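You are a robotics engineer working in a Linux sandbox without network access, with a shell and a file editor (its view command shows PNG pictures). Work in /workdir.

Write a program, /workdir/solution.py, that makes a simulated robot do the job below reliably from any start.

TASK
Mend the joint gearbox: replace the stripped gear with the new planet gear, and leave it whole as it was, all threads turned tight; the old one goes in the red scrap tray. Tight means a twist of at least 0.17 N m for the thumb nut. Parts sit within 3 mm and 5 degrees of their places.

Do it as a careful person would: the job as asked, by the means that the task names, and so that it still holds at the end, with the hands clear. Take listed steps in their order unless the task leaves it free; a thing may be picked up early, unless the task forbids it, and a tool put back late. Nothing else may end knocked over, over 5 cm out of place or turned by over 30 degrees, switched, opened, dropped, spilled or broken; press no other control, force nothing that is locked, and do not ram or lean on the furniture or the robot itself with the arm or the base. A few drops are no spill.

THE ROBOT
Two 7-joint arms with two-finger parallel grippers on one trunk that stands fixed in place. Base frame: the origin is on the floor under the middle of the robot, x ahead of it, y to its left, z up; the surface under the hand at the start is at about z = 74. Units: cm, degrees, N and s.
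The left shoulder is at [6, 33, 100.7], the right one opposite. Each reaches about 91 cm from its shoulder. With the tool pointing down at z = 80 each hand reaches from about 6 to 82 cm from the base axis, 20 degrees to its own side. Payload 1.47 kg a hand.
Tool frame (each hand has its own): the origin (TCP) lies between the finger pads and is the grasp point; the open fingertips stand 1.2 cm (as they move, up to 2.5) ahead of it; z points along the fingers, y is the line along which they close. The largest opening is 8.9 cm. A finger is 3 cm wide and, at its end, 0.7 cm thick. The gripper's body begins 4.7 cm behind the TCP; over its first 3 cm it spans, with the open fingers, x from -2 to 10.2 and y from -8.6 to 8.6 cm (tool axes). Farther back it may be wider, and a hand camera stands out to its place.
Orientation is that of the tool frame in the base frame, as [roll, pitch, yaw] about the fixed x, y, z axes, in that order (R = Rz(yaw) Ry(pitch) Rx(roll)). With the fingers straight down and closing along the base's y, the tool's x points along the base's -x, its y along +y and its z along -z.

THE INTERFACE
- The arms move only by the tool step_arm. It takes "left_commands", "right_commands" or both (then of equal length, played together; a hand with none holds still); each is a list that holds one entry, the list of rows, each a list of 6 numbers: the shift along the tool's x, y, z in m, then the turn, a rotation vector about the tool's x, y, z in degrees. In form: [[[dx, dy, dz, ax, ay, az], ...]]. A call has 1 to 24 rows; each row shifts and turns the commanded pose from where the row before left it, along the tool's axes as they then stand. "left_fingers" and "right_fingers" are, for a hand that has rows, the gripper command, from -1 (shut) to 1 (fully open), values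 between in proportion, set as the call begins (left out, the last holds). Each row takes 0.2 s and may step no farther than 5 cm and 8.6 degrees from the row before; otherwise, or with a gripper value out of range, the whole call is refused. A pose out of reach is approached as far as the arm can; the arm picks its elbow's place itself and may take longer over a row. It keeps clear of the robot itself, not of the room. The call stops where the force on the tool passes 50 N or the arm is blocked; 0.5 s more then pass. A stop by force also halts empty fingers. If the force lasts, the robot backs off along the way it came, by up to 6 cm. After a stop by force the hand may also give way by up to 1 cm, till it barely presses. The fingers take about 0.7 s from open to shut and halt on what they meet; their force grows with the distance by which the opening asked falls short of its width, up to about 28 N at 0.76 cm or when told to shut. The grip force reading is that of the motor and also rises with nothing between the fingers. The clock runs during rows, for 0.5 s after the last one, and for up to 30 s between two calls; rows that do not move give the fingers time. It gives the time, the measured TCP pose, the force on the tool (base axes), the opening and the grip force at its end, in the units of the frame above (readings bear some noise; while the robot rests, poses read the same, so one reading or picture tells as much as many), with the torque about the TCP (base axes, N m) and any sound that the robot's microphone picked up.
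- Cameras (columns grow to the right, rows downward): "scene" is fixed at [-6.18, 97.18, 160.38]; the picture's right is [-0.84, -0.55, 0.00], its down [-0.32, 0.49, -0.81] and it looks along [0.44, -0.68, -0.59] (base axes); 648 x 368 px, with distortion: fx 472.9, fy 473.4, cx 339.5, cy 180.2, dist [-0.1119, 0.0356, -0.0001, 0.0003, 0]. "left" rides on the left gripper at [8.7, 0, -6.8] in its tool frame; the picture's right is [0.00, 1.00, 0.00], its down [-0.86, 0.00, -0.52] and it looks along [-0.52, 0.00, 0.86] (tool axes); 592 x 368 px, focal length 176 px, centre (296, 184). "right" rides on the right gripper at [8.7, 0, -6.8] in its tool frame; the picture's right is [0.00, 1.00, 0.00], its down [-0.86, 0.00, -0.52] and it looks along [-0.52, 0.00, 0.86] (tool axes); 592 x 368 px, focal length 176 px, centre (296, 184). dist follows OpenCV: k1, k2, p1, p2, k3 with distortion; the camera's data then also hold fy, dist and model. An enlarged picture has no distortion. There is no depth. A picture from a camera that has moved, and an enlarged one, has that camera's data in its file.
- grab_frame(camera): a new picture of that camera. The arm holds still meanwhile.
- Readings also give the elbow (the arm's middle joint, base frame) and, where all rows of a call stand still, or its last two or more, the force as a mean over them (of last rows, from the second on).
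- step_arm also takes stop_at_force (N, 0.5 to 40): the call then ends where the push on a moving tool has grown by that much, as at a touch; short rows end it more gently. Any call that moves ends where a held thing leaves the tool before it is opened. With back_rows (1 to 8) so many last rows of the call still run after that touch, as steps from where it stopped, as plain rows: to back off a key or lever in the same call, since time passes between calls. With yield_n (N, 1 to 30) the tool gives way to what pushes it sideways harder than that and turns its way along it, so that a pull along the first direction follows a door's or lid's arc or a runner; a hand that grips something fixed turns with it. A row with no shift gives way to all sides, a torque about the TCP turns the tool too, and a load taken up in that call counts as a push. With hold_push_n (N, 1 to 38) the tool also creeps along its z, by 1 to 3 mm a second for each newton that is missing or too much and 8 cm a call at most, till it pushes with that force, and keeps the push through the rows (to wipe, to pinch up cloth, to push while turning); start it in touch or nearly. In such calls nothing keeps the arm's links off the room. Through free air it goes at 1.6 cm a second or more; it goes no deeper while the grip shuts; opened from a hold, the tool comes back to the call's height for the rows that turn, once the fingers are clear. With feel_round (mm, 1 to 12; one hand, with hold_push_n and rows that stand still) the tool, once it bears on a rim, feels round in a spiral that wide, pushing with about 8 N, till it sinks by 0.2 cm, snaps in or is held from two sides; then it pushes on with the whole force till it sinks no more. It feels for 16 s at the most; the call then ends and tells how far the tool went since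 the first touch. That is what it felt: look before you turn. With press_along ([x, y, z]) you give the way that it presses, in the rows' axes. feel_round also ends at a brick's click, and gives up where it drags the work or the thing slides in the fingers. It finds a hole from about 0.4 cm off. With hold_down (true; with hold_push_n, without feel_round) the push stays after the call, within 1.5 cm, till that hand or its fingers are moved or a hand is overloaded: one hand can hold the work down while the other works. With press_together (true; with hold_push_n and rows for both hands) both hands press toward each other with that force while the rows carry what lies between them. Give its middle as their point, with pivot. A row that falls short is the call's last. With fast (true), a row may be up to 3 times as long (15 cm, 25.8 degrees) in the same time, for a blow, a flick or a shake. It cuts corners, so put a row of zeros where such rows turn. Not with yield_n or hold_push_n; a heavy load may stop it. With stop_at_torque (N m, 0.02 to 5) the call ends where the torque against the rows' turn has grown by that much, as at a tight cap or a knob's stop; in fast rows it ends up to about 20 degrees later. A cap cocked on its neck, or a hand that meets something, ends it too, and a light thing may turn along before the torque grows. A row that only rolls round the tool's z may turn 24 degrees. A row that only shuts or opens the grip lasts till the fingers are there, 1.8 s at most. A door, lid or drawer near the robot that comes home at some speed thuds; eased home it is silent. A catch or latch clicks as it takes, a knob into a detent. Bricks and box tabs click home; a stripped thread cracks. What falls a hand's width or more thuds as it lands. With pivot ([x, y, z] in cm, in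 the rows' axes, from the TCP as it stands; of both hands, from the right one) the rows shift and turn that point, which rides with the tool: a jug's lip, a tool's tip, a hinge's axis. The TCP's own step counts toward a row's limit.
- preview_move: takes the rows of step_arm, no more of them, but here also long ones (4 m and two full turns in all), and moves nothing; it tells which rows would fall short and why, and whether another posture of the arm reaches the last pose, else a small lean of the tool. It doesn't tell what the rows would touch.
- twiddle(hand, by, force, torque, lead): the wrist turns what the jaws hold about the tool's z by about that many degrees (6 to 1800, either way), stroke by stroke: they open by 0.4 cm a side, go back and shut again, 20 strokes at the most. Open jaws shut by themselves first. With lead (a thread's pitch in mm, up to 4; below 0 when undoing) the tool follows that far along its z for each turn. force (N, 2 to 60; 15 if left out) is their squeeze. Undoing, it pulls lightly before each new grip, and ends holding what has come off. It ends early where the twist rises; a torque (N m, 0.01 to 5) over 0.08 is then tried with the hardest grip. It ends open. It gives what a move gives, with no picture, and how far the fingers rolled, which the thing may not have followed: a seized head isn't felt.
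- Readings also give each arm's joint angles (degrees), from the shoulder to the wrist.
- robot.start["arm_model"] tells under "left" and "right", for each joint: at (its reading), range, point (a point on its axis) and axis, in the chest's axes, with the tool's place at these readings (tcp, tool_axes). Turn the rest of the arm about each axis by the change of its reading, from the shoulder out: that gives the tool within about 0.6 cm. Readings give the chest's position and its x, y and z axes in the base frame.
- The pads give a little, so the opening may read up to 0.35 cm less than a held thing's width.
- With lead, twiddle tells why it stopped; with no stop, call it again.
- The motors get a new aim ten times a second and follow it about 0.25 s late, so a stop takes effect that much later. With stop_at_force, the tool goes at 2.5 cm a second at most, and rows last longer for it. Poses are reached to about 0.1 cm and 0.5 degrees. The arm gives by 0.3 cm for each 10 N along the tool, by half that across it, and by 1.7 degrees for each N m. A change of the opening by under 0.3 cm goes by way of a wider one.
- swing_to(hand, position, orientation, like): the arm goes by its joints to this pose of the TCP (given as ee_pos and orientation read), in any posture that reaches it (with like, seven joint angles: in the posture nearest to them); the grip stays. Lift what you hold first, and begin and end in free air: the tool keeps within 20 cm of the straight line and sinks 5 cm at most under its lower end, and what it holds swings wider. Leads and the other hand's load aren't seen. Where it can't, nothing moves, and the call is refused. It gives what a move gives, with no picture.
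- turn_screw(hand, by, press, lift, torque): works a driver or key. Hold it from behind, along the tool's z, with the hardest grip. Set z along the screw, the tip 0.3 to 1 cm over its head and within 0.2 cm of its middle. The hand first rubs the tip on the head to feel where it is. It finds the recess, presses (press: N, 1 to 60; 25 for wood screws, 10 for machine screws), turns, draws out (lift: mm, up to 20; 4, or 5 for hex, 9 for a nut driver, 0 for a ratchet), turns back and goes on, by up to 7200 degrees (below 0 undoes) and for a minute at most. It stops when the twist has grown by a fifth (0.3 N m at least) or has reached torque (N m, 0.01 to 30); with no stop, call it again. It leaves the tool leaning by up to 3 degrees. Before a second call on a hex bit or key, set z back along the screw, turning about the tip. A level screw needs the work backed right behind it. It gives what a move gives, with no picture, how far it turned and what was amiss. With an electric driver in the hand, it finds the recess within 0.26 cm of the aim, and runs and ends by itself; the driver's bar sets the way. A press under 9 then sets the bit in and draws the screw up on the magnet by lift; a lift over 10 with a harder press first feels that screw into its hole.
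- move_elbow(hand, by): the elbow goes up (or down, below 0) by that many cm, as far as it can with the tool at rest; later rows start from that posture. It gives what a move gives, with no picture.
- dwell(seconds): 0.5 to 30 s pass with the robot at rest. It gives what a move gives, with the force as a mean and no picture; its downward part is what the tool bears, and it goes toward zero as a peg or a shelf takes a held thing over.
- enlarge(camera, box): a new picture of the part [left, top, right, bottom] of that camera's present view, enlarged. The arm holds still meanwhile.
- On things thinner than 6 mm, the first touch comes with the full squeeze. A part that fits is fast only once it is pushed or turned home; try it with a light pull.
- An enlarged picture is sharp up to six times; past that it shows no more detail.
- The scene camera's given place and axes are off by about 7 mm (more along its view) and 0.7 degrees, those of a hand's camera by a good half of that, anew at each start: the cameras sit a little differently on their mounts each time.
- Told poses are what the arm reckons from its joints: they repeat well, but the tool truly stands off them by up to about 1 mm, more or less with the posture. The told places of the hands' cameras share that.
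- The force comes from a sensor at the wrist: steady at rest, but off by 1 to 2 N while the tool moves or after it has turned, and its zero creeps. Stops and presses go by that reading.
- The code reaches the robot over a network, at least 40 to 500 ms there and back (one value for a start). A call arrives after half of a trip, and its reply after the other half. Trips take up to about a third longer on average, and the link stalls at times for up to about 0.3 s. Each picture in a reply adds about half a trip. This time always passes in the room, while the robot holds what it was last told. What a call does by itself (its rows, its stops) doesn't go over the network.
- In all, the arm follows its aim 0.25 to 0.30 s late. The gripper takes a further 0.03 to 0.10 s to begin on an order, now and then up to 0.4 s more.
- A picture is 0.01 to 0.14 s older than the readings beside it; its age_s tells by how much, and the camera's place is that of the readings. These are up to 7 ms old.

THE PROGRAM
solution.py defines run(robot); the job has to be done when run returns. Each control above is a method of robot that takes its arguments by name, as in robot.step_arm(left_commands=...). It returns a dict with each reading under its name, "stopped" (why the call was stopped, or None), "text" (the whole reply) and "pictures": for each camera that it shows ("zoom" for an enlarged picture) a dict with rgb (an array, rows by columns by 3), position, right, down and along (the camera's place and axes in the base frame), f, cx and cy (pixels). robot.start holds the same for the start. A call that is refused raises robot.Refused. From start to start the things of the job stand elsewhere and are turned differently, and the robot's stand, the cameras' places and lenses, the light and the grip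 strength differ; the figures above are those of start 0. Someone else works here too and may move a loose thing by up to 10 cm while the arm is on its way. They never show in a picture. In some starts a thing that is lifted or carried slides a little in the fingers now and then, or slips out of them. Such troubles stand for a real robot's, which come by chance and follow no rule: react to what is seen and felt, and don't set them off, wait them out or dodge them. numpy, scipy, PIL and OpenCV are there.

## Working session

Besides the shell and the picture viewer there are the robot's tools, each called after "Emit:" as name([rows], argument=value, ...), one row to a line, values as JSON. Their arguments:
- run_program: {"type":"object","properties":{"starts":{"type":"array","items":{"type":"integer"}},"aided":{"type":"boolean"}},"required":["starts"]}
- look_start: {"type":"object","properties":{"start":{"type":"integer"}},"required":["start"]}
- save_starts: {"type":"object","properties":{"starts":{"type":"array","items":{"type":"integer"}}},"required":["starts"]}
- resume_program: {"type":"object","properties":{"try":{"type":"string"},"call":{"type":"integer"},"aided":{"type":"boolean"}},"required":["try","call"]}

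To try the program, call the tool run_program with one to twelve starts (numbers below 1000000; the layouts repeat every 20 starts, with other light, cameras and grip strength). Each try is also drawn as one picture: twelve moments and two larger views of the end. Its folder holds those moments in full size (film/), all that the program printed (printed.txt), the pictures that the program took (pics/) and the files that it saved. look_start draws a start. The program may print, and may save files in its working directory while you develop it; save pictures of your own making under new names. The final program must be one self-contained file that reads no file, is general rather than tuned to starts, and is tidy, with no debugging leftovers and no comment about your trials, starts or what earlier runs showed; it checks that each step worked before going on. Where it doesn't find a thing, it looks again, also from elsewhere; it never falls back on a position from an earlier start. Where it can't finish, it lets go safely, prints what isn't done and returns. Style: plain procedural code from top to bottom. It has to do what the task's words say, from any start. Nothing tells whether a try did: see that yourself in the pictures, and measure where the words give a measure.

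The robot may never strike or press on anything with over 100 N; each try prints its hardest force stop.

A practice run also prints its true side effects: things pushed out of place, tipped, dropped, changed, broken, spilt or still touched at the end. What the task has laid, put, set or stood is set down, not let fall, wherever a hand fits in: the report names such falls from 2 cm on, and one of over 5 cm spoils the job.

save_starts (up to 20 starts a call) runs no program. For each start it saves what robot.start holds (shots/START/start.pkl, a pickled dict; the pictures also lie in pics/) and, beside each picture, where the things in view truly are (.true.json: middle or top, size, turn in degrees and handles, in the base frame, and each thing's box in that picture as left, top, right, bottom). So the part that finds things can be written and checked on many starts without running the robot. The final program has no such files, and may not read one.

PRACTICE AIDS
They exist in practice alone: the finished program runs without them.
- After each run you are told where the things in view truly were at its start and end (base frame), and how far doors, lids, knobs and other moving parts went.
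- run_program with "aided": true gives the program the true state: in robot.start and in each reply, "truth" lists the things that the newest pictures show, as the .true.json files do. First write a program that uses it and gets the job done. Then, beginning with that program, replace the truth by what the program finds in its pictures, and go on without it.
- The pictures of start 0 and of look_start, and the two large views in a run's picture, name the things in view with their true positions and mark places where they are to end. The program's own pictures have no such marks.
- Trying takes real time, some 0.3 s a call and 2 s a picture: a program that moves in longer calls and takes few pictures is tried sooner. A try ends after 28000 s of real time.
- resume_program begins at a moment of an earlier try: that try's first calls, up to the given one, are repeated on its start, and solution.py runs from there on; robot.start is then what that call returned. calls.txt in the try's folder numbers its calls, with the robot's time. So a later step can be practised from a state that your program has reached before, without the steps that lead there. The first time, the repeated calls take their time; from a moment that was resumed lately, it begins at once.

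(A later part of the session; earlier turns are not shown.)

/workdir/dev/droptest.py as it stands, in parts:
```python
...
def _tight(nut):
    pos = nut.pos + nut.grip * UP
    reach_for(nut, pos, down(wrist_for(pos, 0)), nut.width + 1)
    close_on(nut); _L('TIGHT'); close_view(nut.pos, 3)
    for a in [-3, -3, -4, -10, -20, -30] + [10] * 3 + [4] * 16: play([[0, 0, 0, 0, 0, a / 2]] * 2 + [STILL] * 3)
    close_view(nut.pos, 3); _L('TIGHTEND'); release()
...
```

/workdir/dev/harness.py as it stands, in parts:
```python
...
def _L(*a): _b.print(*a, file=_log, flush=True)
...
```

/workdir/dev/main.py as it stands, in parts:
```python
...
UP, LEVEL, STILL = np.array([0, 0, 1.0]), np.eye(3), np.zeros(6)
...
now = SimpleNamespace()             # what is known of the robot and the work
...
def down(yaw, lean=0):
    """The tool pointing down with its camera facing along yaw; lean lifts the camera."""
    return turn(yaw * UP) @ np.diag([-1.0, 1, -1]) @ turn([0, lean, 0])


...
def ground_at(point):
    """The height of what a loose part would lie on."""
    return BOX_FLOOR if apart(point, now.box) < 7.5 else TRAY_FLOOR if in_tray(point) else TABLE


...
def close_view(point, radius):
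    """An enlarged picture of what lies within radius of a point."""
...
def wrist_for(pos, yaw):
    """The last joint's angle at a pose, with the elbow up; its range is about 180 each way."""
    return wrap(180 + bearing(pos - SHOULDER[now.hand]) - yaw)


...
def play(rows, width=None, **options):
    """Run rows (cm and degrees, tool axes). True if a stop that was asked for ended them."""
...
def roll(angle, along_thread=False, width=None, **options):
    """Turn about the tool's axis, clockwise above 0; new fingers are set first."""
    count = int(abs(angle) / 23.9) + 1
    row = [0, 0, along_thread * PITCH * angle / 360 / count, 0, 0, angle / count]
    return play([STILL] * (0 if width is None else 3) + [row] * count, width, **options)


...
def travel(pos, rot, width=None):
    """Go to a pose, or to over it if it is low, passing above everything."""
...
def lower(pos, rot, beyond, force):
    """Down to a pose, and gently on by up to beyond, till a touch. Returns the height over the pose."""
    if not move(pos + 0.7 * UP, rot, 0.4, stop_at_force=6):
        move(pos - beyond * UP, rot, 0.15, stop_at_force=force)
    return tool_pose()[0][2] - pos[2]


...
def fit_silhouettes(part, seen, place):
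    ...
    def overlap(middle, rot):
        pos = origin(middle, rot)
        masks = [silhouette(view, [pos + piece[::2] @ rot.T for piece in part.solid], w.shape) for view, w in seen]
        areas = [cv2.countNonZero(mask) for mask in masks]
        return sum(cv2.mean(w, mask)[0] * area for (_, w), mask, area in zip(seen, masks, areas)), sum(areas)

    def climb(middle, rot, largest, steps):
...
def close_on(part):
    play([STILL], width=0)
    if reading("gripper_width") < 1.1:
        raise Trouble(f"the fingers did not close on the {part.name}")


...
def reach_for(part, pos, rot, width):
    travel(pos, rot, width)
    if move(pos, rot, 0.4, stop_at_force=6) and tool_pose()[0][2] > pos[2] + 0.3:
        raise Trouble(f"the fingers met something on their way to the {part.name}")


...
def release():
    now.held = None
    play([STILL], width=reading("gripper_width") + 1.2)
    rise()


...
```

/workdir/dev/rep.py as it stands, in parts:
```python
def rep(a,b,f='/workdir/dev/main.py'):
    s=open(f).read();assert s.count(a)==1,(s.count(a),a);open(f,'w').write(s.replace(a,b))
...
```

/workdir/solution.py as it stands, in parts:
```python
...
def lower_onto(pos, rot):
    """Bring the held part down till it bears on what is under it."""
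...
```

```bash
cd /workdir/dev; sed -n 930,1400p main.py
```

```text
# ----------------------------------------------------------- handling parts

def righting_lean(grip_rot, leans=LEANS):
    """The lean of the tool that brings a part, so held, nearest to upright."""
    return min(leans, key=lambda lean: max(tilt(down(0, lean) @ grip_rot), 12) + abs(lean) / 4)


def holds(points, radius):
    """Where the pads can close on opposite walls of a part, given as points along the tool's axes.

    Yields the TCP's place, the width between the pads and a cost for a shallow or skew hold.
    """
    for aside, depth in product(radius * np.linspace(-0.75, 0.75, 5), np.arange(0.4, 3.3, 0.12)):
        tips = points[:, 2].min() + depth
        between = points[(abs(points[:, 0] - aside) < 1.5) & (points[:, 2] < tips)]
        if len(between) < 20:
            continue
        low, high = between[:, 1].min(), between[:, 1].max()
        one, other = (between[abs(between[:, 1] - y) < 0.03][:, ::2] for y in (low, high))
        contacts = np.array([one.mean(0), other.mean(0)])
        bite, off_middle = tips - contacts[:, 1].max(), abs(contacts[:, 0] - aside).max()
        if bite > 0.15 and 1.3 < high - low < OPEN - 1:
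            cost = 0.07 / min(bite, 0.8) ** 2 + 0.3 * off_middle ** 2 + 3 * cdist(one, other).min() / (high - low)
            yield (aside, (low + high) / 2, tips - 2.5), high - low, cost


def grasps(part):
    """Ways to take a part that lies anyhow; cheaper where it can then be stood up."""
    drums = np.vstack(part.solid).reshape(-1, 2, FACETS, 3) - part.height / 2 * UP
    walls = np.linspace(drums[:, 0], drums[:, 1], 10).reshape(-1, 3) @ part.rot.T
    middle, options = middle_of(part), []
    hemmed_in = apart(middle, now.box) < 9
    for yaw, lean in product(bearing(part.rot[:, 2]) + np.arange(0, 360, 15), (-35, -20, 0, 25, 55)):
        rot = down(yaw, lean)
        askew = tilt(down(0, righting_lean(rot.T @ part.rot)) @ rot.T @ part.rot)
        whim = 0.3 * now.random.random()                # a second try is not the same as the first
        extra = max(askew, 15) / (300 if hemmed_in else 30) + abs(lean) / 200 + whim
        for place, width, cost in holds(walls @ rot, part.radius):
            pos = middle + rot @ place
            if pos[2] - hang(rot) > ground_at(middle) + 0.1:
                options += [(pos, rot, width + gap, cost + extra - gap / 2) for gap in (0.6, 1.1)]
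    return options


def close_on(part):
    play([STILL], width=0)
    if reading("gripper_width") < 1.1:
        raise Trouble(f"the fingers did not close on the {part.name}")


def note_held(part):
    pos, rot = tool_pose()
    now.held, now.grip, part.mounted = part, ((part.pos - pos) @ rot, rot.T @ part.rot), False


def reach_for(part, pos, rot, width):
    travel(pos, rot, width)
    if move(pos, rot, 0.4, stop_at_force=6) and tool_pose()[0][2] > pos[2] + 0.3:
        raise Trouble(f"the fingers met something on their way to the {part.name}")


def pick(part):
    plain = part.mounted or stands_free(part)
    grasp = roomiest(upright_grasps(part, part.pos) if plain else grasps(part), part)
    if not plain and now.plate.mounted and apart(part.pos, now.box) < 9 and crowding(*grasp, obstacles(part)) > 2:
        raise Buried(f"the keeper plate bars the way to the {part.name}")
    reach_for(part, *grasp)
    close_on(part)
    note_held(part)


def setting_poses(spots, lean):
    """Tool poses that rest the held part on one of the spots."""
    middle, width = now.grip[0] + now.grip[1][:, 2] * now.held.height / 2, reading("gripper_width") + 1.4
    return [(at_height(spot - rot @ middle, spot[2] + hang(rot)), rot, width, cost)
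            for spot, cost in spots for rot in (down(tool_yaw() + by, lean) for by in range(0, 360, 20))]


def release():
    now.held = None
    play([STILL], width=reading("gripper_width") + 1.2)
    rise()


def set_down(leans=LEANS):
    """Stand the held part on a free place of the table, as upright as the grip allows."""
    rise()
    pos, rot, _ = roomiest(setting_poses(free_spots(now.held), righting_lean(now.grip[1], leans)), now.held)
    travel(pos, rot)
    lower(pos, rot, 3.0, 3)
    release()


def measure_grip(standing=False):
    """See how the upright part sits in the fingers: while it still stands, or else how far it has slid down."""
    part = now.held
    view = close_view(middle_of(part), part.radius + 1.3)
    places = grid(part.pos, 0.42, 0.06) if standing else part.pos + np.outer(np.arange(-1.2, 0.8, 0.05), UP)
    pose = match_part(view, part, places, [bearing(part.rot[:, 0])], part.shown)
    if pose is None or abs(reading("gripper_width") - part.width) > 0.2:
        raise Trouble(f"the {part.name} does not sit straight in the fingers")
    seen, part.rot = pose
    part.pos = seen if standing else at_height(part.pos, height_on_plumb(view, part, seen, part.pos))
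    note_held(part)


def fetch(part):
    """Take a loose part upright; first stand it up, or bring it nearer, if need be."""
    for _ in range(TRIES):
        if find(part):
            hand = now.hand
            use_hand_for(part.pos, seat_of(part))
            if stretch_to(now.hand, (part.pos, seat_of(part))) < REACH:
                if hand == now.hand or stands_near(part, part.pos):
                    break
                continue
        use_hand_for(part.pos)
        pick(part)
        set_down()
    else:
        raise Trouble(f"the {part.name} does not stay upright")
    pick(part)
    measure_grip(standing=True)


def let_go():
    """Leave the hand empty and clear of the work; what it holds is set down."""
    if now.held:
        set_down(leans=[0])
    else:
        release()


# ----------------------------------------------------------------- threads

def comes_off():
    """Pull lightly at the gripped nut, and go back if its thread still holds it."""
    slack = reading("wrist_force")[2]
    for pulls in range(1, 4):
        play([[0, 0, -0.17, 0, 0, 0], STILL])
        if abs(reading("wrist_force")[2] - slack) > 1.5:
            play([[0, 0, 0.17 * pulls, 0, 0, 0]])
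            return False
    return True


def unscrew(nut, height):
    """Turn the nut off its stud; ends holding it."""
    pos = at_height(seat_of(nut), nut.pos[2] + nut.grip - 0.05)
    reach_for(nut, pos, down(wrist_for(pos, 0) - STROKE / 2), nut.width + 1)
    for _ in range(14):
        close_on(nut)
        roll(-STROKE, along_thread=True)
        height += PITCH * STROKE / 360
        if height > THREAD - 0.05 and comes_off():
            nut.pos = tool_pose()[0] - nut.grip * UP
            return note_held(nut)
        roll(STROKE, width=nut.width + 1)
    raise Trouble(f"the {nut.name} does not come off")


def screw_on(nut):
    """Run the held nut, which touches its stud, most of the way down the thread."""
    now.held = None
    for _ in range(int(THREAD / PITCH * 360 / STROKE)):
        if roll(STROKE, along_thread=True, stop_at_torque=0.2):
            break
        roll(-STROKE, width=nut.width + 1)
        close_on(nut)


def tighten(nut):
    """Turn the nut between the fingers till it takes the torque."""
    for torque in TORQUES:
        now.reply = now.robot.twiddle(hand=now.hand, by=540, force=15, torque=torque, lead=10 * PITCH)
        if "rose to the torque" in now.reply["text"]:
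            return
    raise Trouble(f"the {nut.name} does not get tight")


# ------------------------------------------------------------------- steps

def get_ready():
    """Find the gearbox, calibrate a hand on it and see which gear is the stripped one."""
    switch_to("right")
    survey()
    use_hand_for(*(now.box + STUDS), *(now.box - STUDS))
    for part in (*now.nuts, now.plate):
        part.pos, part.mounted = seat_of(part), True
    view = locate_box()
    face = np.vstack([circle(radius, 1.2, 36)[:, :3] for radius in (1.3, 1.5, 1.7, 1.9)])
    brown = [share(view, "brown", now.box + CARRIER * heading(stud_yaw(k)) + face) for k in range(3)]
    if max(brown) < 0.1 + 1.5 * sorted(brown)[1]:
        raise Trouble("the stripped gear cannot be told from the others")
    now.old.stud = now.new.stud = int(np.argmax(brown))
    now.old.pos, now.old.mounted = seat_of(now.old), True


def take(part):
    """Take hold of a part, on its seat or wherever else it lies."""
    if apart(part.pos, seat_of(part)) < 3:
        use_hand_for(seat_of(part))
        locate_box()
        height = over_seat(part)
        if height is not None:
            return unscrew(part, height) if part.period is None else pick(part)
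    find(part)
    pick(part)


def take_off(part):
    """Take a nut or the plate off the gearbox and set it on the table."""
    survey()
    if apart(part.pos, now.box) < 12 or not find(part):
        take(part)
        set_down()
        find(part)
    if apart(part.pos, now.box) < 9 + part.radius:
        raise Trouble(f"the {part.name} is still on the gearbox")


def view_tray():
    """Look down on the tray, wherever it now is."""
    for _ in range(2):
        view = look_from_above(now.tray, 26, 13)
        if spot_tray(view):
            return view
        survey()
    raise Trouble("the scrap tray is not to be made out")


def lies_in_tray(gear):
    use_hand_for(now.tray)
    return any(in_tray(place) for place in sightings(view_tray(), gear))


def scrap(gear):
    """Lay the stripped gear in the scrap tray, unless it is there."""
    survey()
    if now.scrapped and any(in_tray(place) for place in sightings(close_view(now.tray, 12), gear)):
        return
    while min(stretch_to(hand, (gear.pos, now.tray)) for hand in SHOULDER) > REACH and gear.mounted:
        take_off(gear)
    use_hand_for(gear.pos, now.tray)
    take(gear)
    view_tray()
    pos, rot, _ = roomiest(setting_poses([(now.tray, 0)], 0), gear)
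    travel(pos, rot)
    if lower(pos, rot, 1.5, 3) > 1.3:
        raise Trouble(f"the {gear.name} met something on its way into the tray")
    release()
    now.scrapped = lies_in_tray(gear)
    if not now.scrapped:
        raise Trouble(f"the {gear.name} is not in the tray")


def meshing_yaw(view, gear):
    """The yaw at which the gear's teeth fall into the gaps of the ring."""
    angles = np.arange(0, 360, 0.5)
    teeth = now.box + 1.14 * UP + np.array([6.25, 6.35, 6.45])[:, None, None] * heading(angles)
    blue = np.nan_to_num(sample(view, teeth) @ BLUENESS).mean(0)
    gap = np.angle(-(blue * np.exp(1j * np.radians(RING_TEETH * angles))).sum(), deg=True) / RING_TEETH
    return stud_yaw(gear.stud) + wrap(gap - stud_yaw(gear.stud), 360 / RING_TEETH) * RING_TEETH / GEAR_TEETH


def seating_pose(part, yaw):
    """The tool pose that has the held part on its seat, turned to yaw."""
    rot = down(yaw - bearing(down(0) @ now.grip[1][:, 0]))
    return seat_of(part) - rot @ now.grip[0], rot


def bring_over_seat(part):
    """Fetch the part and line it up over its seat. Returns the tool pose that seats it."""
    fetch(part)
    for _ in range(3):
        view = locate_box()
        if part is now.new:
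            yaws = meshing_yaw(view, part) + np.arange(0, 360, part.period)
            rot = roomiest([(*seating_pose(part, yaw), part.width + 1.6, 0) for yaw in yaws], part)[1]
            yaw = bearing(rot @ now.grip[1][:, 0])
        elif part is now.plate:
            yaw = now.box_yaw
        else:
            yaw = bearing(part.rot[:, 0]) + wrist_for(seat_of(part), tool_yaw()) + STROKE / 2
        travel(*seating_pose(part, yaw))
        if box_in_place():
            measure_grip()
            pos, rot = seating_pose(part, yaw)
            move(at_height(pos, tool_pose()[0][2] - 0.4), rot)
            return pos, rot
    raise Trouble("the gearbox does not stay in place")


def height_left(part):
    """How far over its seat the held part is; the camera tells if it slid in the fingers."""
    with suppress(Trouble):
        measure_grip()
    return part.pos[2] - seat_of(part)[2]


def push_home(part, pos, rot):
    """Lower the gear or the plate onto its seat, working it in where it catches."""
    if not move(pos + (4.5 - part.seat) * UP, rot, 0.3, stop_at_force=6):
        move(pos - 0.4 * UP, rot, 0.2, stop_at_force=6)
    for _ in range(3):
        height = height_left(part)
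        if height < SEATED:
            return
        if not box_in_place():
            break
        if part is now.new and height < 1.4:
            play([[0, 0, 0, 0, 0, a] for a in (3, 3, -3, -3, -3, -3, -3, -3, 3, 3, 3, 3, 3, 3, 3, 3, -4, -4, -4)],
                 hold_push_n=6)
        else:
            play([STILL] * 3, hold_push_n=8, feel_round=3)
    if height_left(part) > SEATED:
        raise Trouble(f"the {part.name} does not go down onto its seat")


def put_on(part):
    """Seat the new gear, the plate or a nut; a nut is turned tight."""
    survey()
    height = None
    if part.pos is not None and apart(part.pos, seat_of(part)) < 3:
        locate_box()
        height = over_seat(part)
    if height is not None and height > SEATED:
        take_off(part)
    if not part.mounted:
        pos, rot = bring_over_seat(part)
        if part.period:
            push_home(part, pos, rot)
        elif abs(lower(pos + THREAD * UP, rot, 0.6, 4)) < 0.45 or abs(height_left(part) - THREAD) < 0.3:
            screw_on(part)
        else:
            raise Trouble(f"the {part.name} did not meet its stud")
    elif part.period is None:
        reach_for(part, part.pos + part.grip * UP, down(tool_yaw()), part.width + 1)
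    if part.period is None:
        tighten(part)
    release()
    part.pos, part.mounted = seat_of(part), True
    locate_box()
    check_seated(part)


def check_seated(part):
    height = over_seat(part)
    if height is None or height > SEATED:
        raise Trouble(f"the {part.name} is not on its seat")


def plan():
    """The job's steps as text, function and part. Each first looks whether it is done already."""
    covers = sorted((*now.nuts, now.plate), key=lambda part: not part.mounted)
    return ([(f"take off the {part.name}", take_off, part) for part in covers]
            + [("lay the stripped gear in the scrap tray", scrap, now.old)]
            + [(f"put on the {part.name}", put_on, part) for part in (now.new, now.plate, *now.nuts)]
            + [("see that the stripped gear is still in the tray", scrap, now.old)])


def attempt(text, step, *args):
    """Try a step, each time with an empty hand, till it works. Returns the last trouble if it does not."""
    for _ in range(TRIES):
        try:
            let_go()
            return step(*args)
        except (Trouble, now.robot.Refused) as trouble:
            print(f"Trying to {text}: {trouble}.")
            last = trouble
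        if isinstance(last, Buried):
            break
    return last


def mend():
    """Do the job. Returns what is left undone."""
    if attempt("find the gearbox", get_ready):
        return ["find the gearbox, and all of the repair"]
    steps, restarts = plan(), 0
    while steps:
        trouble = attempt(*steps[0])
        if trouble is None:
            steps.pop(0)
        elif isinstance(trouble, Buried) and restarts < 3:
            steps, restarts = plan(), restarts + 1
        else:
            break
    return [text for text, _, _ in steps]


def run(robot):
    nuts = [new_part(f"{which} thumb nut", NUT, "gold", k) for k, which in enumerate(("first", "second", "third"))]
    plate = new_part("keeper plate", PLATE, "red", None)
    old, new = new_part("stripped gear", GEAR, "brown", None), new_part("new gear", GEAR, "cream", None)
    vars(now).update(
        robot=robot, reply=robot.start, hand="right", held=None, mount={}, scrapped=False,
        balance={hand: np.ones(3, np.float32) for hand in SHOULDER}, random=np.random.default_rng(0),
        map=grid(np.array([50, -5, TABLE]), 45, 0.5), box=None, box_yaw=0.0, tray=None,
        nuts=nuts, plate=plate, old=old, new=new, parts=[old, new, plate, *nuts])
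    undone = mend()
    attempt("take the hand away", lambda: go_high(REST[now.hand]))
    print("Not done: " + "; ".join(undone) if undone else "The gearbox is mended.")
```

```bash
cd /workdir/dev; cat harness.py droptest.py; cat rep.py lg.sh stats.py
```

```text
# ======================= development harness (not part of the final program)
import builtins as _b, pickle as _pk, time as _tm, traceback as _tb, os as _os, functools as _ft
np.set_printoptions(precision=2, suppress=True, linewidth=200)
_log = open('log.txt', 'a'); _D = dict(n=0, pics=0, depth=0, truth=None, stack=[])
def _L(*a): _b.print(*a, file=_log, flush=True)
def print(*a): _L('PRINT', *a); _b.print(now.reply['time_s'], *a)
def _s(x):
    if isinstance(x, SimpleNamespace): return x.name
    if isinstance(x, dict): return 'view'
    if isinstance(x, np.ndarray) and x.shape == (3, 3): return 'R(y%.1f t%.1f)' % (bearing(x[:, 0]), tilt(x))
    if isinstance(x, np.ndarray): return str(x) if x.size < 9 else 'A'
    if isinstance(x, (tuple, list)): return '(' + ','.join(_s(y) for y in x) + ')' if len(x) < 7 else 'L'
    if isinstance(x, float): return '%.2f' % x
    return str(x)[:20]
def _trace(name):
    f = globals()[name]
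    @_ft.wraps(f)
    def g(*a, **k):
        _D['stack'].append((name, a))
        if name in _BIG: _L('>' * len(_D['stack']), name, *[_s(x) for x in a], 't', now.reply['time_s'], 'call', _D['n'])
        try: r = f(*a, **k)
        finally: _D['stack'].pop()
        P = [x for x in a if isinstance(x, SimpleNamespace)] or ([now.held] if name == 'measure_grip' else [])
        _L('<' * (len(_D['stack']) + 1), name, _s(r), *[(_s(p.pos) + _s(p.rot) + str(p.rot[:, 2])) for p in P if name in _BIG + ['measure_grip']],
           *([now.box, round(now.box_yaw, 2)] if name in ('locate_box', 'survey') else [now.mount] if name == 'calibrate' else [now.grip[0]] if name == 'measure_grip' else []))
        return r
    globals()[name] = g
_BIG = 'get_ready take_off scrap put_on find stands_near lies_near over_seat pick set_down fetch unscrew screw_on tighten push_home let_go calibrate switch_to'.split()
for _n in _BIG + 'survey locate_box box_in_place search fit shows_colour sightings measure_grip lower meshing_yaw height_left roomiest spot_tray'.split(): _trace(_n)
class _Proxy:
    def __init__(s, r): s.r = r; s.start = r.start; s.Refused = r.Refused
    def __getattr__(s, name):
        def call(**k):
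            if name == 'step_arm': k = _inject(s.r, k)
            _D['n'] += 1
            h = now.hand
            try: r = getattr(s.r, name)(**k)
            except s.Refused as e:
                _L('  REFUSED', name, e); raise
            if r.get('pictures'):
                _D['pics'] += 1
                _pk.dump(dict(pic=list(r['pictures'].values())[0], truth=r.get('truth'), stack=[x[0] for x in _D['stack']], now={a: b for a, b in vars(now).items() if a not in ('robot', 'camera', 'map') and (a != 'reply' or _D['n'] > 1)}), open('v%03d.pkl' % _D['pics'], 'wb'))
                _L('  PIC', _D['pics'], 'call', _D['n'], *[(t['name'][:5], t['centre'], t['yaw'], t['tilt']) for t in r.get('truth') or [] if t['name'] in ('thumb nut', 'joint motor', 'planet gear', 'stripped gear', 'keeper plate', 'scrap tray')])
            elif h + '_ee_pos' in r:
                _L('  M', _D['n'], r['time_s'], h[0], name[:4], r[h + '_ee_pos'], r[h + '_orientation'], 'F', r[h + '_wrist_force'], 'Mz', r[h + '_moment'][2], 'w', r[h + '_gripper_width'], 'j', *[round(r[h + '_joint angles'][i]) for i in (0, 1, 2, 6)], 'e', r[h + '_elbow'][2],
                   *[l[:170] for l in r['text'].split('\n') if not l.startswith(('left_', 'right_', 'chest', 'time_s')) and 'joints allow' not in l])
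            return r
        return call
def _inject(r, k): return k
def _after(r): pass
_START = int(_os.getcwd().split('start')[-1]) if 'start' in _os.getcwd() else -1
_run = run
def run(robot):
    t = _tm.process_time()
    try:
        _run(_Proxy(robot)); _after(now.robot)
    except Exception:
        _L(_tb.format_exc()); raise
    _L('END cpu', _tm.process_time() - t, 'calls', _D['n'], 'pics', _D['pics'], _os.getcwd())

def _drop(part, rng, where):
    fetch(part); rise()
    pos, rot = tool_pose()
    if where == 'box':
        p = now.box + rng.uniform(1.5, 7.5) * heading(rng.uniform(0, 360))
        travel(p, down(tool_yaw(), rng.uniform(0, 25)))
    else:
        r = down(tool_yaw() + rng.uniform(-40, 40), rng.choice([-25, 35, 45]))
        travel(pos, r)
        move(at_height(pos, TABLE + hang(r) + rng.uniform(4, 8)), r, 0.4, stop_at_force=6)
    now.held = None
    play([STILL] * 4, width=OPEN)
    _L('DROP', part.name, where)
def _odd(part, rng):
    """Lay the part over: take it leaning one way, set it down leaning the other."""
    find(part)
    yaw = bearing(SHOULDER[now.hand] - part.pos) + rng.uniform(-30, 30)
    if tilt(part.rot) < 25:
        r = down(yaw, -25); p = part.pos + (part.height - 0.4) * UP - 2.1 * r[:, 2]
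        reach_for(part, p, r, part.width + 1.2); close_on(part); note_held(part); rise()
        pos, rot, _ = roomiest(setting_poses(free_spots(part), 50), part)
        lower_onto(pos, rot); now.held = None; play([STILL] * 4, width=OPEN); rise()
    _L('DROP', part.name, 'odd')
def _flip(part, rng):
    find(part)
    r = roomiest([(part.pos + (part.height - 0.4) * UP - 2.1 * down(y, -25)[:, 2], down(y, -25), part.width + 1.2, 0) for y in range(0, 360, 20)], part)
    reach_for(part, *r); close_on(part); note_held(part); rise()
    pos, rot, _ = roomiest(setting_poses(free_spots(part), 70), part)
    travel(pos, rot); move(pos + 2.5 * UP, rot, 0.4, stop_at_force=6); now.held = None; play([STILL] * 4, width=OPEN); rise()
    _L('DROP', part.name, 'flip')
def _tight(nut):
    pos = nut.pos + nut.grip * UP
    reach_for(nut, pos, down(wrist_for(pos, 0)), nut.width + 1)
    close_on(nut); _L('TIGHT'); close_view(nut.pos, 3)
    for a in [-3, -3, -4, -10, -20, -30] + [10] * 3 + [4] * 16: play([[0, 0, 0, 0, 0, a / 2]] * 2 + [STILL] * 3)
    close_view(nut.pos, 3); _L('TIGHTEND'); release()
def _recover(part):
    survey(); fetch(part); _L('RECOVERED', part.name); print('recovered', part.name); release()
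def plan0(): pass
_plan = plan
def plan():
    if _D.get('planned'): return [s for s in _plan() if s[1].__name__ == 'take_off'] + [('recover', _recover, now.nuts[0])]
    _D['planned'] = 1
    rng = np.random.default_rng(_START); kind = _KIND[_START]; P = _plan()
    def dr(part, where): return [('drop', (lambda p: _odd(p, rng)) if where == 'odd' else (lambda p: _flip(p, rng)) if where == 'flip' else (lambda p: _drop(p, rng, where)), part), ('recover', _recover, part)]
    n = now.nuts[0]
    if kind == 'nut': return P[:1] + dr(n, 'odd') + dr(n, 'flip') + dr(n, 'box') + dr(n, 'flip')
    if kind == 'gear': return dr(now.new, 'odd') + dr(now.new, 'flip')
    if kind == 'tight': return [('t', _tight, n)] + P[:1] + [('on', put_on, n), ('t', _tight, n)]
    if kind == 'plate': return P[:4] + dr(now.plate, 'flip') + dr(now.plate, 'box') * 3
    if kind == 'box': return P[:5] + dr(n, 'box') * 2 + dr(now.plate, 'box') * 3 + dr(now.new, 'box') * 2
_KIND = {41: 'nut', 43: 'nut', 44: 'nut', 45: 'nut', 55: 'nut', 47: 'gear', 48: 'gear', 49: 'box', 50: 'box', 53: 'box', 57: 'box', 58: 'box'}
_KIND.update({61: 'tight', 62: 'tight', 63: 'tight', 50: 'plate', 53: 'plate'})
def rep(a,b,f='/workdir/dev/main.py'):
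    s=open(f).read();assert s.count(a)==1,(s.count(a),a);open(f,'w').write(s.replace(a,b))
def fn(name,text,f='/workdir/dev/main.py'):
    import re
    s=open(f).read();m=re.search(r'^def %s\(.*?(?=^\n\n(def |# ---)|\Z)'%name,s,re.S|re.M);assert m,name
    open(f,'w').write(s[:m.start()]+(text.strip('\n')+'\n'+s[m.end():] if text else s[m.end()+2:]))
#!/bin/bash
# usage: lg.sh run 'from' 'to' [names regex]
python3 - "$@" <<'PY'
import sys,re
run,a,b=sys.argv[1:4]; keep=sys.argv[4] if len(sys.argv)>4 else 'zzz'
on=False
for l in open('/workdir/runs/%s/log.txt'%run):
    if not on and re.search(a,l): on=True
    elif on and re.search(b,l): print(l[:150].rstrip()); break
    if on:
        if 'PIC' in l: l=' '.join(l.split()[:4])+' '+' '.join(x for x in re.findall(r"\('[^)]*\)",l) if re.search(keep,x))
        if 'roomiest' in l or 'shows_colour True' in l or 'spot_tray True' in l: continue
        l=re.sub(r' j .* e [0-9.]*','',l).replace('; the commanded pose now lies on the row\'s line, as far along as the tool got','').replace('the force on the tool changed by as much as was asked','touch').replace(',','').replace("'",'').replace('<','').replace('  ',' ')
        print(l[:230].rstrip())
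PY
import re,glob,collections,sys,pickle,numpy as np
D=collections.defaultdict(list)
for f in sorted(glob.glob('/workdir/runs/%s_start*/log.txt'%sys.argv[1])):
    L=open(f).read().split('\n');part=None;pic=0
    for i,l in enumerate(L):
        m=re.match(r'> (take_off|put_on|scrap) (\w+ \w+)',l)
        if m: part='nut' if 'thumb' in m[2] else m[2]
        if l.startswith('  PIC'): pic=int(l.split()[1]);pi=i
        if l.startswith('  PIC') and 'search' in L[i+1] and 'fit' in L[i+2]:
            st=pickle.load(open(f.replace('log.txt','v%03d.pkl'%pic),'rb'))['stack']
            s=float(re.search(r'search \(([-\d.e]+)',L[i+1])[1]);q=float(L[i+2].rstrip(') ').split(',')[-1])
            k=(st[-1],part if st[-1] not in('locate_box','calibrate','box_in_place') else '')
            D[k].append((s,q,f.split('/')[-2][9:],pic))
for k,v in sorted(D.items()):
    print(k,len(v),'score',['%.2f %s/%d'%(x[0],x[2],x[3]) for x in sorted(v)[:3]],'med %.2f'%np.median([x[0] for x in v]),'| q',['%.2f %s/%d'%(x[1],x[2],x[3]) for x in sorted(v,key=lambda x:x[1])[:3]],'med %.2f'%np.median([x[1] for x in v]))
```

```bash
cd /workdir/dev; cat t3.py; ls ../runs | tail -15; ls ../runs/013_start61 | grep -v pkl; grep -n "twid" ../runs/010_start*/log.txt | cut -c1-420 | head -12
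```

```text
from off import *
import re,sys,time
from multiprocessing import Pool
num=lambda s:[float(x) for x in re.findall(r'-?\d+\.?\d*',s)]
jobs=[]
for r in sorted(glob.glob('/workdir/runs/01[1-3]_start*')):
    seen=set()
    for l in open(r+'/log.txt'):
        if 'PIC' in l: pic=int(l.split()[1])
        m=re.match(r'>+ lies_near (.*) \[(.*)\]',l)
        if m: name,place=m.group(1),num(m.group(2))
        if re.match(r'<+ lies_near True',l):
            k=(name,round(place[0]/3),round(place[1]/3))
            if k not in seen and (name=='keeper plate' or place[2]>76 or len(seen)<2): jobs.append((r.split('/')[-1],pic,name,place))
            seen.add(k)
def do(j):
    cv2.setNumThreads(1)
    r,pic,name,place=j; S=[]
    for p in range(pic-3,pic+1):
        view,d=load(r,p); part=[q for q in now.parts if q.name==name][0]
        w=cv2.resize(evidence(view, part), None, fx=0.5, fy=0.5, interpolation=cv2.INTER_AREA)
        S.append(({**view, "f": view["f"] / 2, "centre": view["centre"] / 2 - 0.25}, w))
    t0=time.time(); pos,rot,a=fit_silhouettes(part,S,np.array(place))
    m=pos+rot[:,2]*part.height/2
    t=min([t for t in d['truth'] if t['name']=={'k':'keeper plate','n':'planet gear'}.get(name[0],'thumb nut')],key=lambda t:apart(np.array(t['centre']),m))
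    return '%s p%d %s z%.1f e%.2f dz%.1f t%d/%d a%.2f %s'%(r[1:3]+r[-3:],pic,name[:3],t['centre'][2],apart(m,np.array(t['centre'])),m[2]-t['centre'][2],tilt(rot),t['tilt'],a,'BAD' if abs(tilt(rot)-t['tilt'])>20 else '')
if __name__=='__main__':
    with Pool(4) as P: R=P.map(do,jobs)
    print(len(R)); print('\n'.join(r for r in R if 'BAD' in r or 'kee' in r or 'new' in r))
012_start47
012_start48
012_start49
012_start50
012_start53
012_start55
013_start41
013_start43
013_start48
013_start50
013_start53
013_start55
013_start61
013_start62
013_start63
calls.txt
film
film.png
log.txt
pics
printed.txt
solution.py
../runs/010_start0/log.txt:705:  M 332 702.9 l twid [42.27, 16.71, 84.36] [179.8, -0.1, -27.6] F [-0.1, -0.6, 0.3] Mz 0.05 w 3.57 j 12 -2 12 -4 e 130.19 fingers rolled: 132.0 strokes: 3 stopped: the twist at the wrist rose to the torque asked for
../runs/010_start0/log.txt:805:  M 379 843.5 l twid [36.39, 20.45, 84.26] [179.6, 0.2, -143.7] F [0.0, 0.3, -0.1] Mz -0.01 w 3.51 j 37 -15 -15 -116 e 130.29 fingers rolled: 173.0 strokes: 5 stopped: the twist at the wrist rose to the torque asked for
../runs/010_start0/log.txt:907:  M 428 972.0 l twid [36.05, 13.43, 84.27] [180.0, -0.2, -13.7] F [-0.1, -0.7, 0.4] Mz 0.04 w 3.51 j 17 -10 16 16 e 130.39 fingers rolled: 112.0 strokes: 3 stopped: the twist at the wrist rose to the torque asked for
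../runs/010_start11/log.txt:701:  M 334 732.9 r twid [49.05, 5.66, 84.24] [-179.9, 0.1, 80.0] F [-0.4, 0.1, 0.6] Mz -0.01 w 3.51 j 34 29 10 -34 e 123.9 fingers rolled: 94.0 strokes: 3 stopped: the twist at the wrist rose to the torque asked for
../runs/010_start11/log.txt:802:  M 382 859.8 r twid [42.95, 9.02, 84.39] [-179.9, 0.0, 90.6] F [-0.5, 0.2, 0.6] Mz -0.01 w 3.55 j 37 26 13 -37 e 124.9 fingers rolled: 87.0 strokes: 3 stopped: the twist at the wrist rose to the torque asked for
../runs/010_start11/log.txt:903:  M 430 982.7 r twid [43.0, 2.08, 84.32] [179.9, -0.1, 85.1] F [-0.3, 0.1, 0.6] Mz -0.02 w 3.63 j 23 18 21 -35 e 127.1 fingers rolled: 86.0 strokes: 3 stopped: the twist at the wrist rose to the torque asked for
../runs/010_start11/log.txt:962:  M 463 1046.2 r twid [48.96, 5.53, 84.35] [-180.0, -0.3, 41.7] F [-0.2, 0.1, -0.1] Mz 0.0 w 3.51 j 9 34 40 17 e 122.59 fingers rolled: 16.0 strokes: 2 stopped: the twist at the wrist rose to the torque asked for
../runs/010_start11/log.txt:964:  M 464 1056.4 r twid [48.98, 5.61, 84.33] [-179.5, 0.0, -48.5] F [-0.1, 0.1, -0.1] Mz 0.0 w 3.55 j 34 28 9 94 e 124.1 fingers rolled: 90.0 strokes: 2
../runs/010_start11/log.txt:965:  M 465 1072.7 r twid [49.06, 5.54, 84.3] [-179.9, 0.0, -78.1] F [0.1, -0.1, -0.2] Mz 0.0 w 3.63 j 40 28 3 121 e 124.09 fingers rolled: 90.0 strokes: 2
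../runs/010_start11/log.txt:966:  M 466 1086.3 r twid [49.1, 5.56, 84.29] [-180.0, 0.2, -107.6] F [0.2, 0.0, -0.3] Mz 0.0 w 3.51 j 44 28 -3 148 e 124.0 fingers rolled: 90.0 strokes: 2
../runs/010_start11/log.txt:967:  M 467 1106.0 r twid [49.04, 5.61, 84.28] [-180.0, 0.2, -76.8] F [0.3, 0.2, -0.2] Mz 0.0 w 3.55 j 41 28 1 119 e 124.01 fingers rolled: 90.0 strokes: 2
../runs/010_start12/log.txt:703:  M 336 699.9 r twid [48.39, 0.04, 84.44] [-179.7, 0.1, 62.9] F [0.8, -0.2, -0.2] Mz 0.02 w 3.56 j 21 22 18 -19 e 125.91 fingers rolled: 10.0 strokes: 2 stopped: the twist at the wrist rose to the torque asked for
```

```bash
cd /workdir/dev; ./lg.sh 013_start61 '> tighten' 'zzzz' thumb | cut -c1-200 | head -90
```

```text
>> tighten first thumb nut t 316.4 call 148
 M 149 331.4 r twid [40.52 -2.89 84.27] [180.0 0.1 92.0] F [-3.3 -4.9 -2.9] Mz 0.02 w 3.55 fingers rolled: 87.0 strokes: 3 stopped: the twist at the wrist rose to the torque asked for
 tighten None [40.48 -2.88 82.36]R(y-169.2 t0.4)[-0.01 -0.  1. ]
 M 150 332.5 r step [40.56 -2.86 84.38] [180.0 0.1 92.0] F [-1.8 -4.9 -0.6] Mz 0.01 w 4.72
 M 151 334.7 r step [40.52 -2.9 86.98] [180.0 0.1 92.0] F [-0.2 0.1 0.2] Mz 0.0 w 4.76
 M 152 336.2 r step [36.65 -7.79 92.5] [179.9 0.0 91.9] F [0.0 0.3 0.3] Mz 0.0 w 4.76
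PIC 24 call 153 (thumb [40.5 -2.9 82.4] -119.0 0) (thumb [34.0 -0.3 82.4] -81.0 0) (thumb [35.0 -7.3 82.4] -81.0 0)
 search (0.6653051[36.53 -3.67 78.3 ]R(y0.0 t0.0))
 fit ([36.56 -3.5 78.3 ]R(y0.0 t0.0)0.95)
 search (0.2784537[36.56 -3.5 78.3 ]R(y7.6 t0.0))
 fit ([36.57 -3.52 78.3 ]R(y8.4 t0.0)0.98)
 locate_box view [36.57 -3.52 78.3 ] 8.39
>> over_seat first thumb nut t 336.2 call 153
 M 154 339.0 r step [40.54 -2.82 87.64] [179.8 0.0 47.2] F [-1.2 -1.2 -0.6] Mz 0.01 w 8.89
PIC 25 call 155 (thumb [40.5 -2.9 82.4] -119.0 0) (thumb [34.0 -0.3 82.4] -81.0 0) (thumb [35.0 -7.3 82.4] -81.0 0)
 search (0.46089125[40.57 -2.93 81.55]R(y8.4 t0.0))
 fit ([40.6 -2.9 81.55]R(y8.4 t0.0)0.97)
 over_seat 0.00 [40.57 -2.93 81.5 ]R(y8.4 t0.0)[0. 0. 1.]
 put_on None [40.57 -2.93 81.5 ]R(y8.4 t0.0)[0. 0. 1.]
> let_go t 339.0 call 155
 M 156 340.4 r step [40.53 -2.84 87.64] [179.8 0.0 47.3] F [-1.4 -1.4 -0.8] Mz 0.01 w 8.89
 let_go None
 M 157 341.5 r step [40.6 -2.94 87.06] [-179.8 0.1 41.1] F [-1.0 -1.4 -0.5] Mz 0.0 w 3.35
 M 158 344.0 r step [40.58 -2.98 84.35] [-179.8 0.1 41.1] F [-0.2 -0.2 -0.1] Mz 0.01 w 3.35
 M 159 345.2 r step [40.52 -2.9 84.38] [-179.8 0.1 41.2] F [-1.6 2.1 0.1] Mz 0.03 w 2.42
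TIGHT
PIC 26 call 160 (thumb [40.5 -2.9 82.4] -119.0 0) (thumb [34.0 -0.3 82.4] -81.0 0) (thumb [35.0 -7.3 82.4] -81.0 0)
 M 161 347.3 r step [40.55 -2.87 84.38] [-179.7 0.1 43.8] F [-0.4 2.5 0.2] Mz -0.12 w 2.42
 M 162 349.0 r step [40.53 -2.88 84.37] [-179.8 0.1 46.7] F [-1.0 2.7 0.2] Mz -0.1 w 2.42
 M 163 350.8 r step [40.53 -2.88 84.37] [-179.8 0.0 50.8] F [-0.6 2.9 0.0] Mz -0.08 w 2.42
 M 164 352.5 r step [40.53 -2.88 84.38] [-179.8 0.0 60.5] F [-1.0 3.3 0.0] Mz -0.08 w 2.42
 M 165 354.2 r step [40.52 -2.88 84.38] [-179.9 -0.1 80.6] F [-0.5 4.1 0.3] Mz -0.06 w 2.42
 M 166 356.0 r step [40.51 -2.88 84.39] [-179.9 -0.1 110.9] F [-1.2 3.6 1.9] Mz 0.0 w 2.42
 M 167 357.7 r step [40.52 -2.88 84.39] [-179.9 -0.1 100.8] F [-2.3 3.7 1.9] Mz 0.02 w 2.42
 M 168 359.5 r step [40.52 -2.88 84.38] [-179.8 -0.1 91.1] F [-1.6 2.8 1.3] Mz 0.03 w 2.42
 M 169 361.3 r step [40.52 -2.88 84.38] [-179.8 -0.1 81.0] F [-2.2 2.4 1.0] Mz 0.05 w 2.42
 M 170 363.0 r step [40.52 -2.88 84.38] [-179.8 -0.1 76.9] F [-2.2 2.5 1.0] Mz 0.05 w 2.42
 M 171 364.8 r step [40.52 -2.88 84.38] [-179.8 -0.2 73.2] F [-2.4 2.4 1.0] Mz 0.05 w 2.42
 M 172 366.6 r step [40.52 -2.88 84.38] [-179.8 -0.2 69.1] F [-0.6 3.4 0.2] Mz 0.04 w 2.42
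 M 173 368.3 r step [40.52 -2.88 84.38] [-179.9 -0.2 65.0] F [-0.4 3.0 0.4] Mz 0.06 w 2.42
 M 174 370.1 r step [40.52 -2.89 84.38] [-179.9 -0.3 60.9] F [-0.4 3.5 0.4] Mz 0.07 w 2.42
 M 175 371.8 r step [40.52 -2.89 84.38] [-179.9 -0.3 57.0] F [-0.5 3.1 0.1] Mz 0.09 w 2.42
 M 176 373.5 r step [40.52 -2.89 84.37] [-179.9 -0.4 52.9] F [-0.8 3.1 0.3] Mz 0.1 w 2.42
 M 177 375.3 r step [40.52 -2.9 84.37] [-179.7 0.0 49.2] F [-3.3 2.6 0.9] Mz 0.12 w 2.42
 M 178 377.0 r step [40.5 -2.91 84.36] [-179.9 -0.1 45.0] F [-3.6 2.1 0.8] Mz 0.13 w 2.42
 M 179 378.8 r step [40.48 -2.93 84.36] [-179.7 0.1 41.3] F [-2.7 1.8 0.8] Mz 0.11 w 2.38
 M 180 380.5 r step [40.5 -2.91 84.36] [-179.7 0.2 37.3] F [-2.7 0.0 1.0] Mz 0.14 w 2.38
 M 181 382.3 r step [40.54 -2.89 84.36] [-179.8 -0.1 33.3] F [-1.7 2.0 -0.2] Mz 0.1 w 2.38
 M 182 384.0 r step [40.51 -2.91 84.35] [-179.7 -0.1 29.0] F [-2.3 1.9 -0.3] Mz 0.13 w 2.42
 M 183 385.8 r step [40.54 -2.89 84.35] [-179.8 0.1 25.3] F [-3.7 1.7 0.3] Mz 0.19 w 2.42
 M 184 387.6 r step [40.52 -2.9 84.35] [-179.8 0.1 21.1] F [-2.9 2.7 -0.2] Mz 0.24 w 2.42
 M 185 389.3 r step [40.55 -2.89 84.35] [-179.9 0.1 16.9] F [-1.8 2.6 -0.1] Mz 0.09 w 2.38
PIC 27 call 186 (thumb [40.5 -2.9 82.4] -123.0 0) (thumb [34.0 -0.3 82.4] -81.0 0) (thumb [35.0 -7.3 82.4] -81.0 0)
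TIGHTEND
 M 187 390.8 r step [40.59 -2.99 84.37] [-179.9 0.1 16.9] F [-0.5 -0.4 0.1] Mz 0.01 w 3.63
 M 188 392.9 r step [40.59 -2.92 87.16] [-179.9 0.1 16.9] F [-0.1 0.2 -0.5] Mz 0.0 w 3.63
> let_go t 392.9 call 188
 M 189 394.1 r step [40.59 -2.92 87.15] [-179.9 0.1 16.9] F [0.0 0.3 -0.8] Mz 0.0 w 4.84
 let_go None
 M 190 395.9 r step [40.53 -2.93 102.03] [-179.9 0.0 16.9] F [0.0 0.1 -0.2] Mz 0.0 w 8.85
 M 191 399.1 r swin [31.98 -47.99 110.0] [180.0 0.0 179.9] F [3.7 6.8 2.8] Mz -0.02 w 8.85
PRINT The gearbox is mended.
END cpu 5.270912721 calls 191 pics 27 /workdir/runs/013_start61
```

```bash
cd /workdir/dev; cp main.py main_013b.py; python3 - <<'E'
from rep import *
rep('''        return sum(cv2.mean(w, mask)[0] * area for (_, w), mask, area in zip(seen, masks, areas)), sum(areas)
''','''        covered = sum(cv2.mean(w, mask)[0] * area for (_, w), mask, area in zip(seen, masks, areas))
        afloat = pos[2] + (points @ rot[2]).min() - ground_at(middle)
        return covered - 0.04 * afloat * sum(areas), sum(areas)
''')
D='/workdir/dev/droptest.py'
rep("lower_onto(pos, rot); now.held","travel(pos, rot); lower(pos, rot, 3, 3); now.held",D)
s=open(D).read()
a=s.index('def _tight');b=s.index('def _recover')
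s=s[:a]+'''def _tight(nut, loosen=0):
    pos = nut.pos + nut.grip * UP
    reach_for(nut, pos, down(wrist_for(pos, 0) + 100), nut.width + 1)
    _L('TIGHT'); close_view(nut.pos, 3)
    if loosen:
        close_on(nut); roll(-loosen); play([STILL], width=3.4); close_view(nut.pos, 3)
    for tq in (0.08, 0.12, 0.16, 0.19, 0.22, 0.25):
        close_on(nut); _L('TORQUE', tq)
        play([[0, 0, 0, 0, 0, 1.5]] * 24, stop_at_torque=tq)
        play([STILL], width=3.4); close_view(nut.pos, 3)
    roll(-150); close_on(nut); roll(120); play([STILL], width=3.4); close_view(nut.pos, 3)
    _L('TIGHTEND'); release()
'''+s[b:]
s=s.replace("[('t', _tight, n)] + P[:1] + [('on', put_on, n), ('t', _tight, n)]","[('t', _tight, now.nuts[1])] + P[:1] + [('on', put_on, n), ('t', _tight, n), ('t', lambda p: _tight(p, 60), n)]")
open(D,'w').write(s)
E
timeout 550 python3 t3.py; cat main.py harness.py droptest.py > ../solution.py
```

```text
84
11t44 p106 fir z79.4 e0.21 dz0.1 t81/60 a0.59 BAD
11t44 p130 fir z79.4 e0.16 dz0.1 t89/60 a0.56 BAD
11t57 p75 new z79.6 e0.46 dz0.2 t8/0 a0.61 
11t57 p89 kee z80.4 e1.12 dz-1.1 t175/0 a0.74 BAD
11t57 p105 new z80.8 e0.28 dz-1.0 t170/0 a0.60 BAD
11t58 p76 new z80.8 e0.15 dz-0.1 t41/37 a0.51 
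11t58 p87 kee z81.5 e0.77 dz-0.0 t23/21 a0.80 
11t58 p103 new z80.7 e0.08 dz-0.0 t89/90 a0.74 
12t47 p22 new z75.3 e0.24 dz0.0 t180/180 a0.81 
12t47 p29 new z75.7 e0.21 dz-0.0 t133/132 a0.91 
12t48 p21 new z75.3 e0.14 dz0.1 t172/180 a0.78 
12t48 p28 new z75.3 e0.03 dz0.0 t180/180 a0.76 
12t48 p161 new z80.8 e0.10 dz-0.1 t41/36 a0.46 
12t48 p173 new z80.1 e0.21 dz-0.1 t133/130 a0.73 
12t50 p106 kee z81.7 e0.89 dz-0.2 t25/23 a0.77 
12t50 p118 kee z83.0 e0.96 dz-0.2 t19/15 a0.70 
12t50 p131 kee z81.2 e1.14 dz-1.3 t155/25 a0.75 BAD
12t53 p93 kee z76.0 e0.89 dz-0.2 t10/11 a0.80 
12t53 p107 kee z80.4 e1.03 dz-1.1 t174/0 a0.71 BAD
12t53 p120 kee z80.8 e1.11 dz-1.4 t167/12 a0.79 BAD
12t53 p141 new z80.0 e0.06 dz0.1 t123/132 a0.51 
13t48 p21 new z75.3 e0.09 dz0.1 t172/180 a0.77 
13t48 p28 new z75.3 e0.04 dz0.0 t180/180 a0.79 
13t50 p42 kee z76.0 e1.01 dz-0.2 t10/10 a0.78 
13t50 p60 kee z75.4 e1.00 dz0.3 t13/12 a0.73 
13t50 p82 kee z80.4 e1.12 dz-1.1 t175/0 a0.76 BAD
13t50 p95 kee z81.7 e0.86 dz-1.6 t169/13 a0.74 BAD
13t50 p102 kee z74.9 e0.93 dz0.1 t176/180 a0.78 
13t50 p109 kee z75.4 e1.38 dz0.9 t17/163 a0.81 BAD
13t50 p118 kee z74.9 e1.06 dz0.1 t177/180 a0.79 
13t53 p47 kee z81.7 e1.13 dz-0.2 t26/27 a0.74 
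13t53 p58 kee z75.6 e1.04 dz0.1 t9/9 a0.72 
13t53 p74 kee z80.4 e1.07 dz-1.1 t175/0 a0.75 BAD
13t53 p81 kee z76.5 e1.03 dz0.7 t90/90 a0.61 
```

```bash
cd /workdir/dev; cp main_013b.py main.py; cat main.py harness.py droptest.py > ../solution.py
```

```text
(no output)
```

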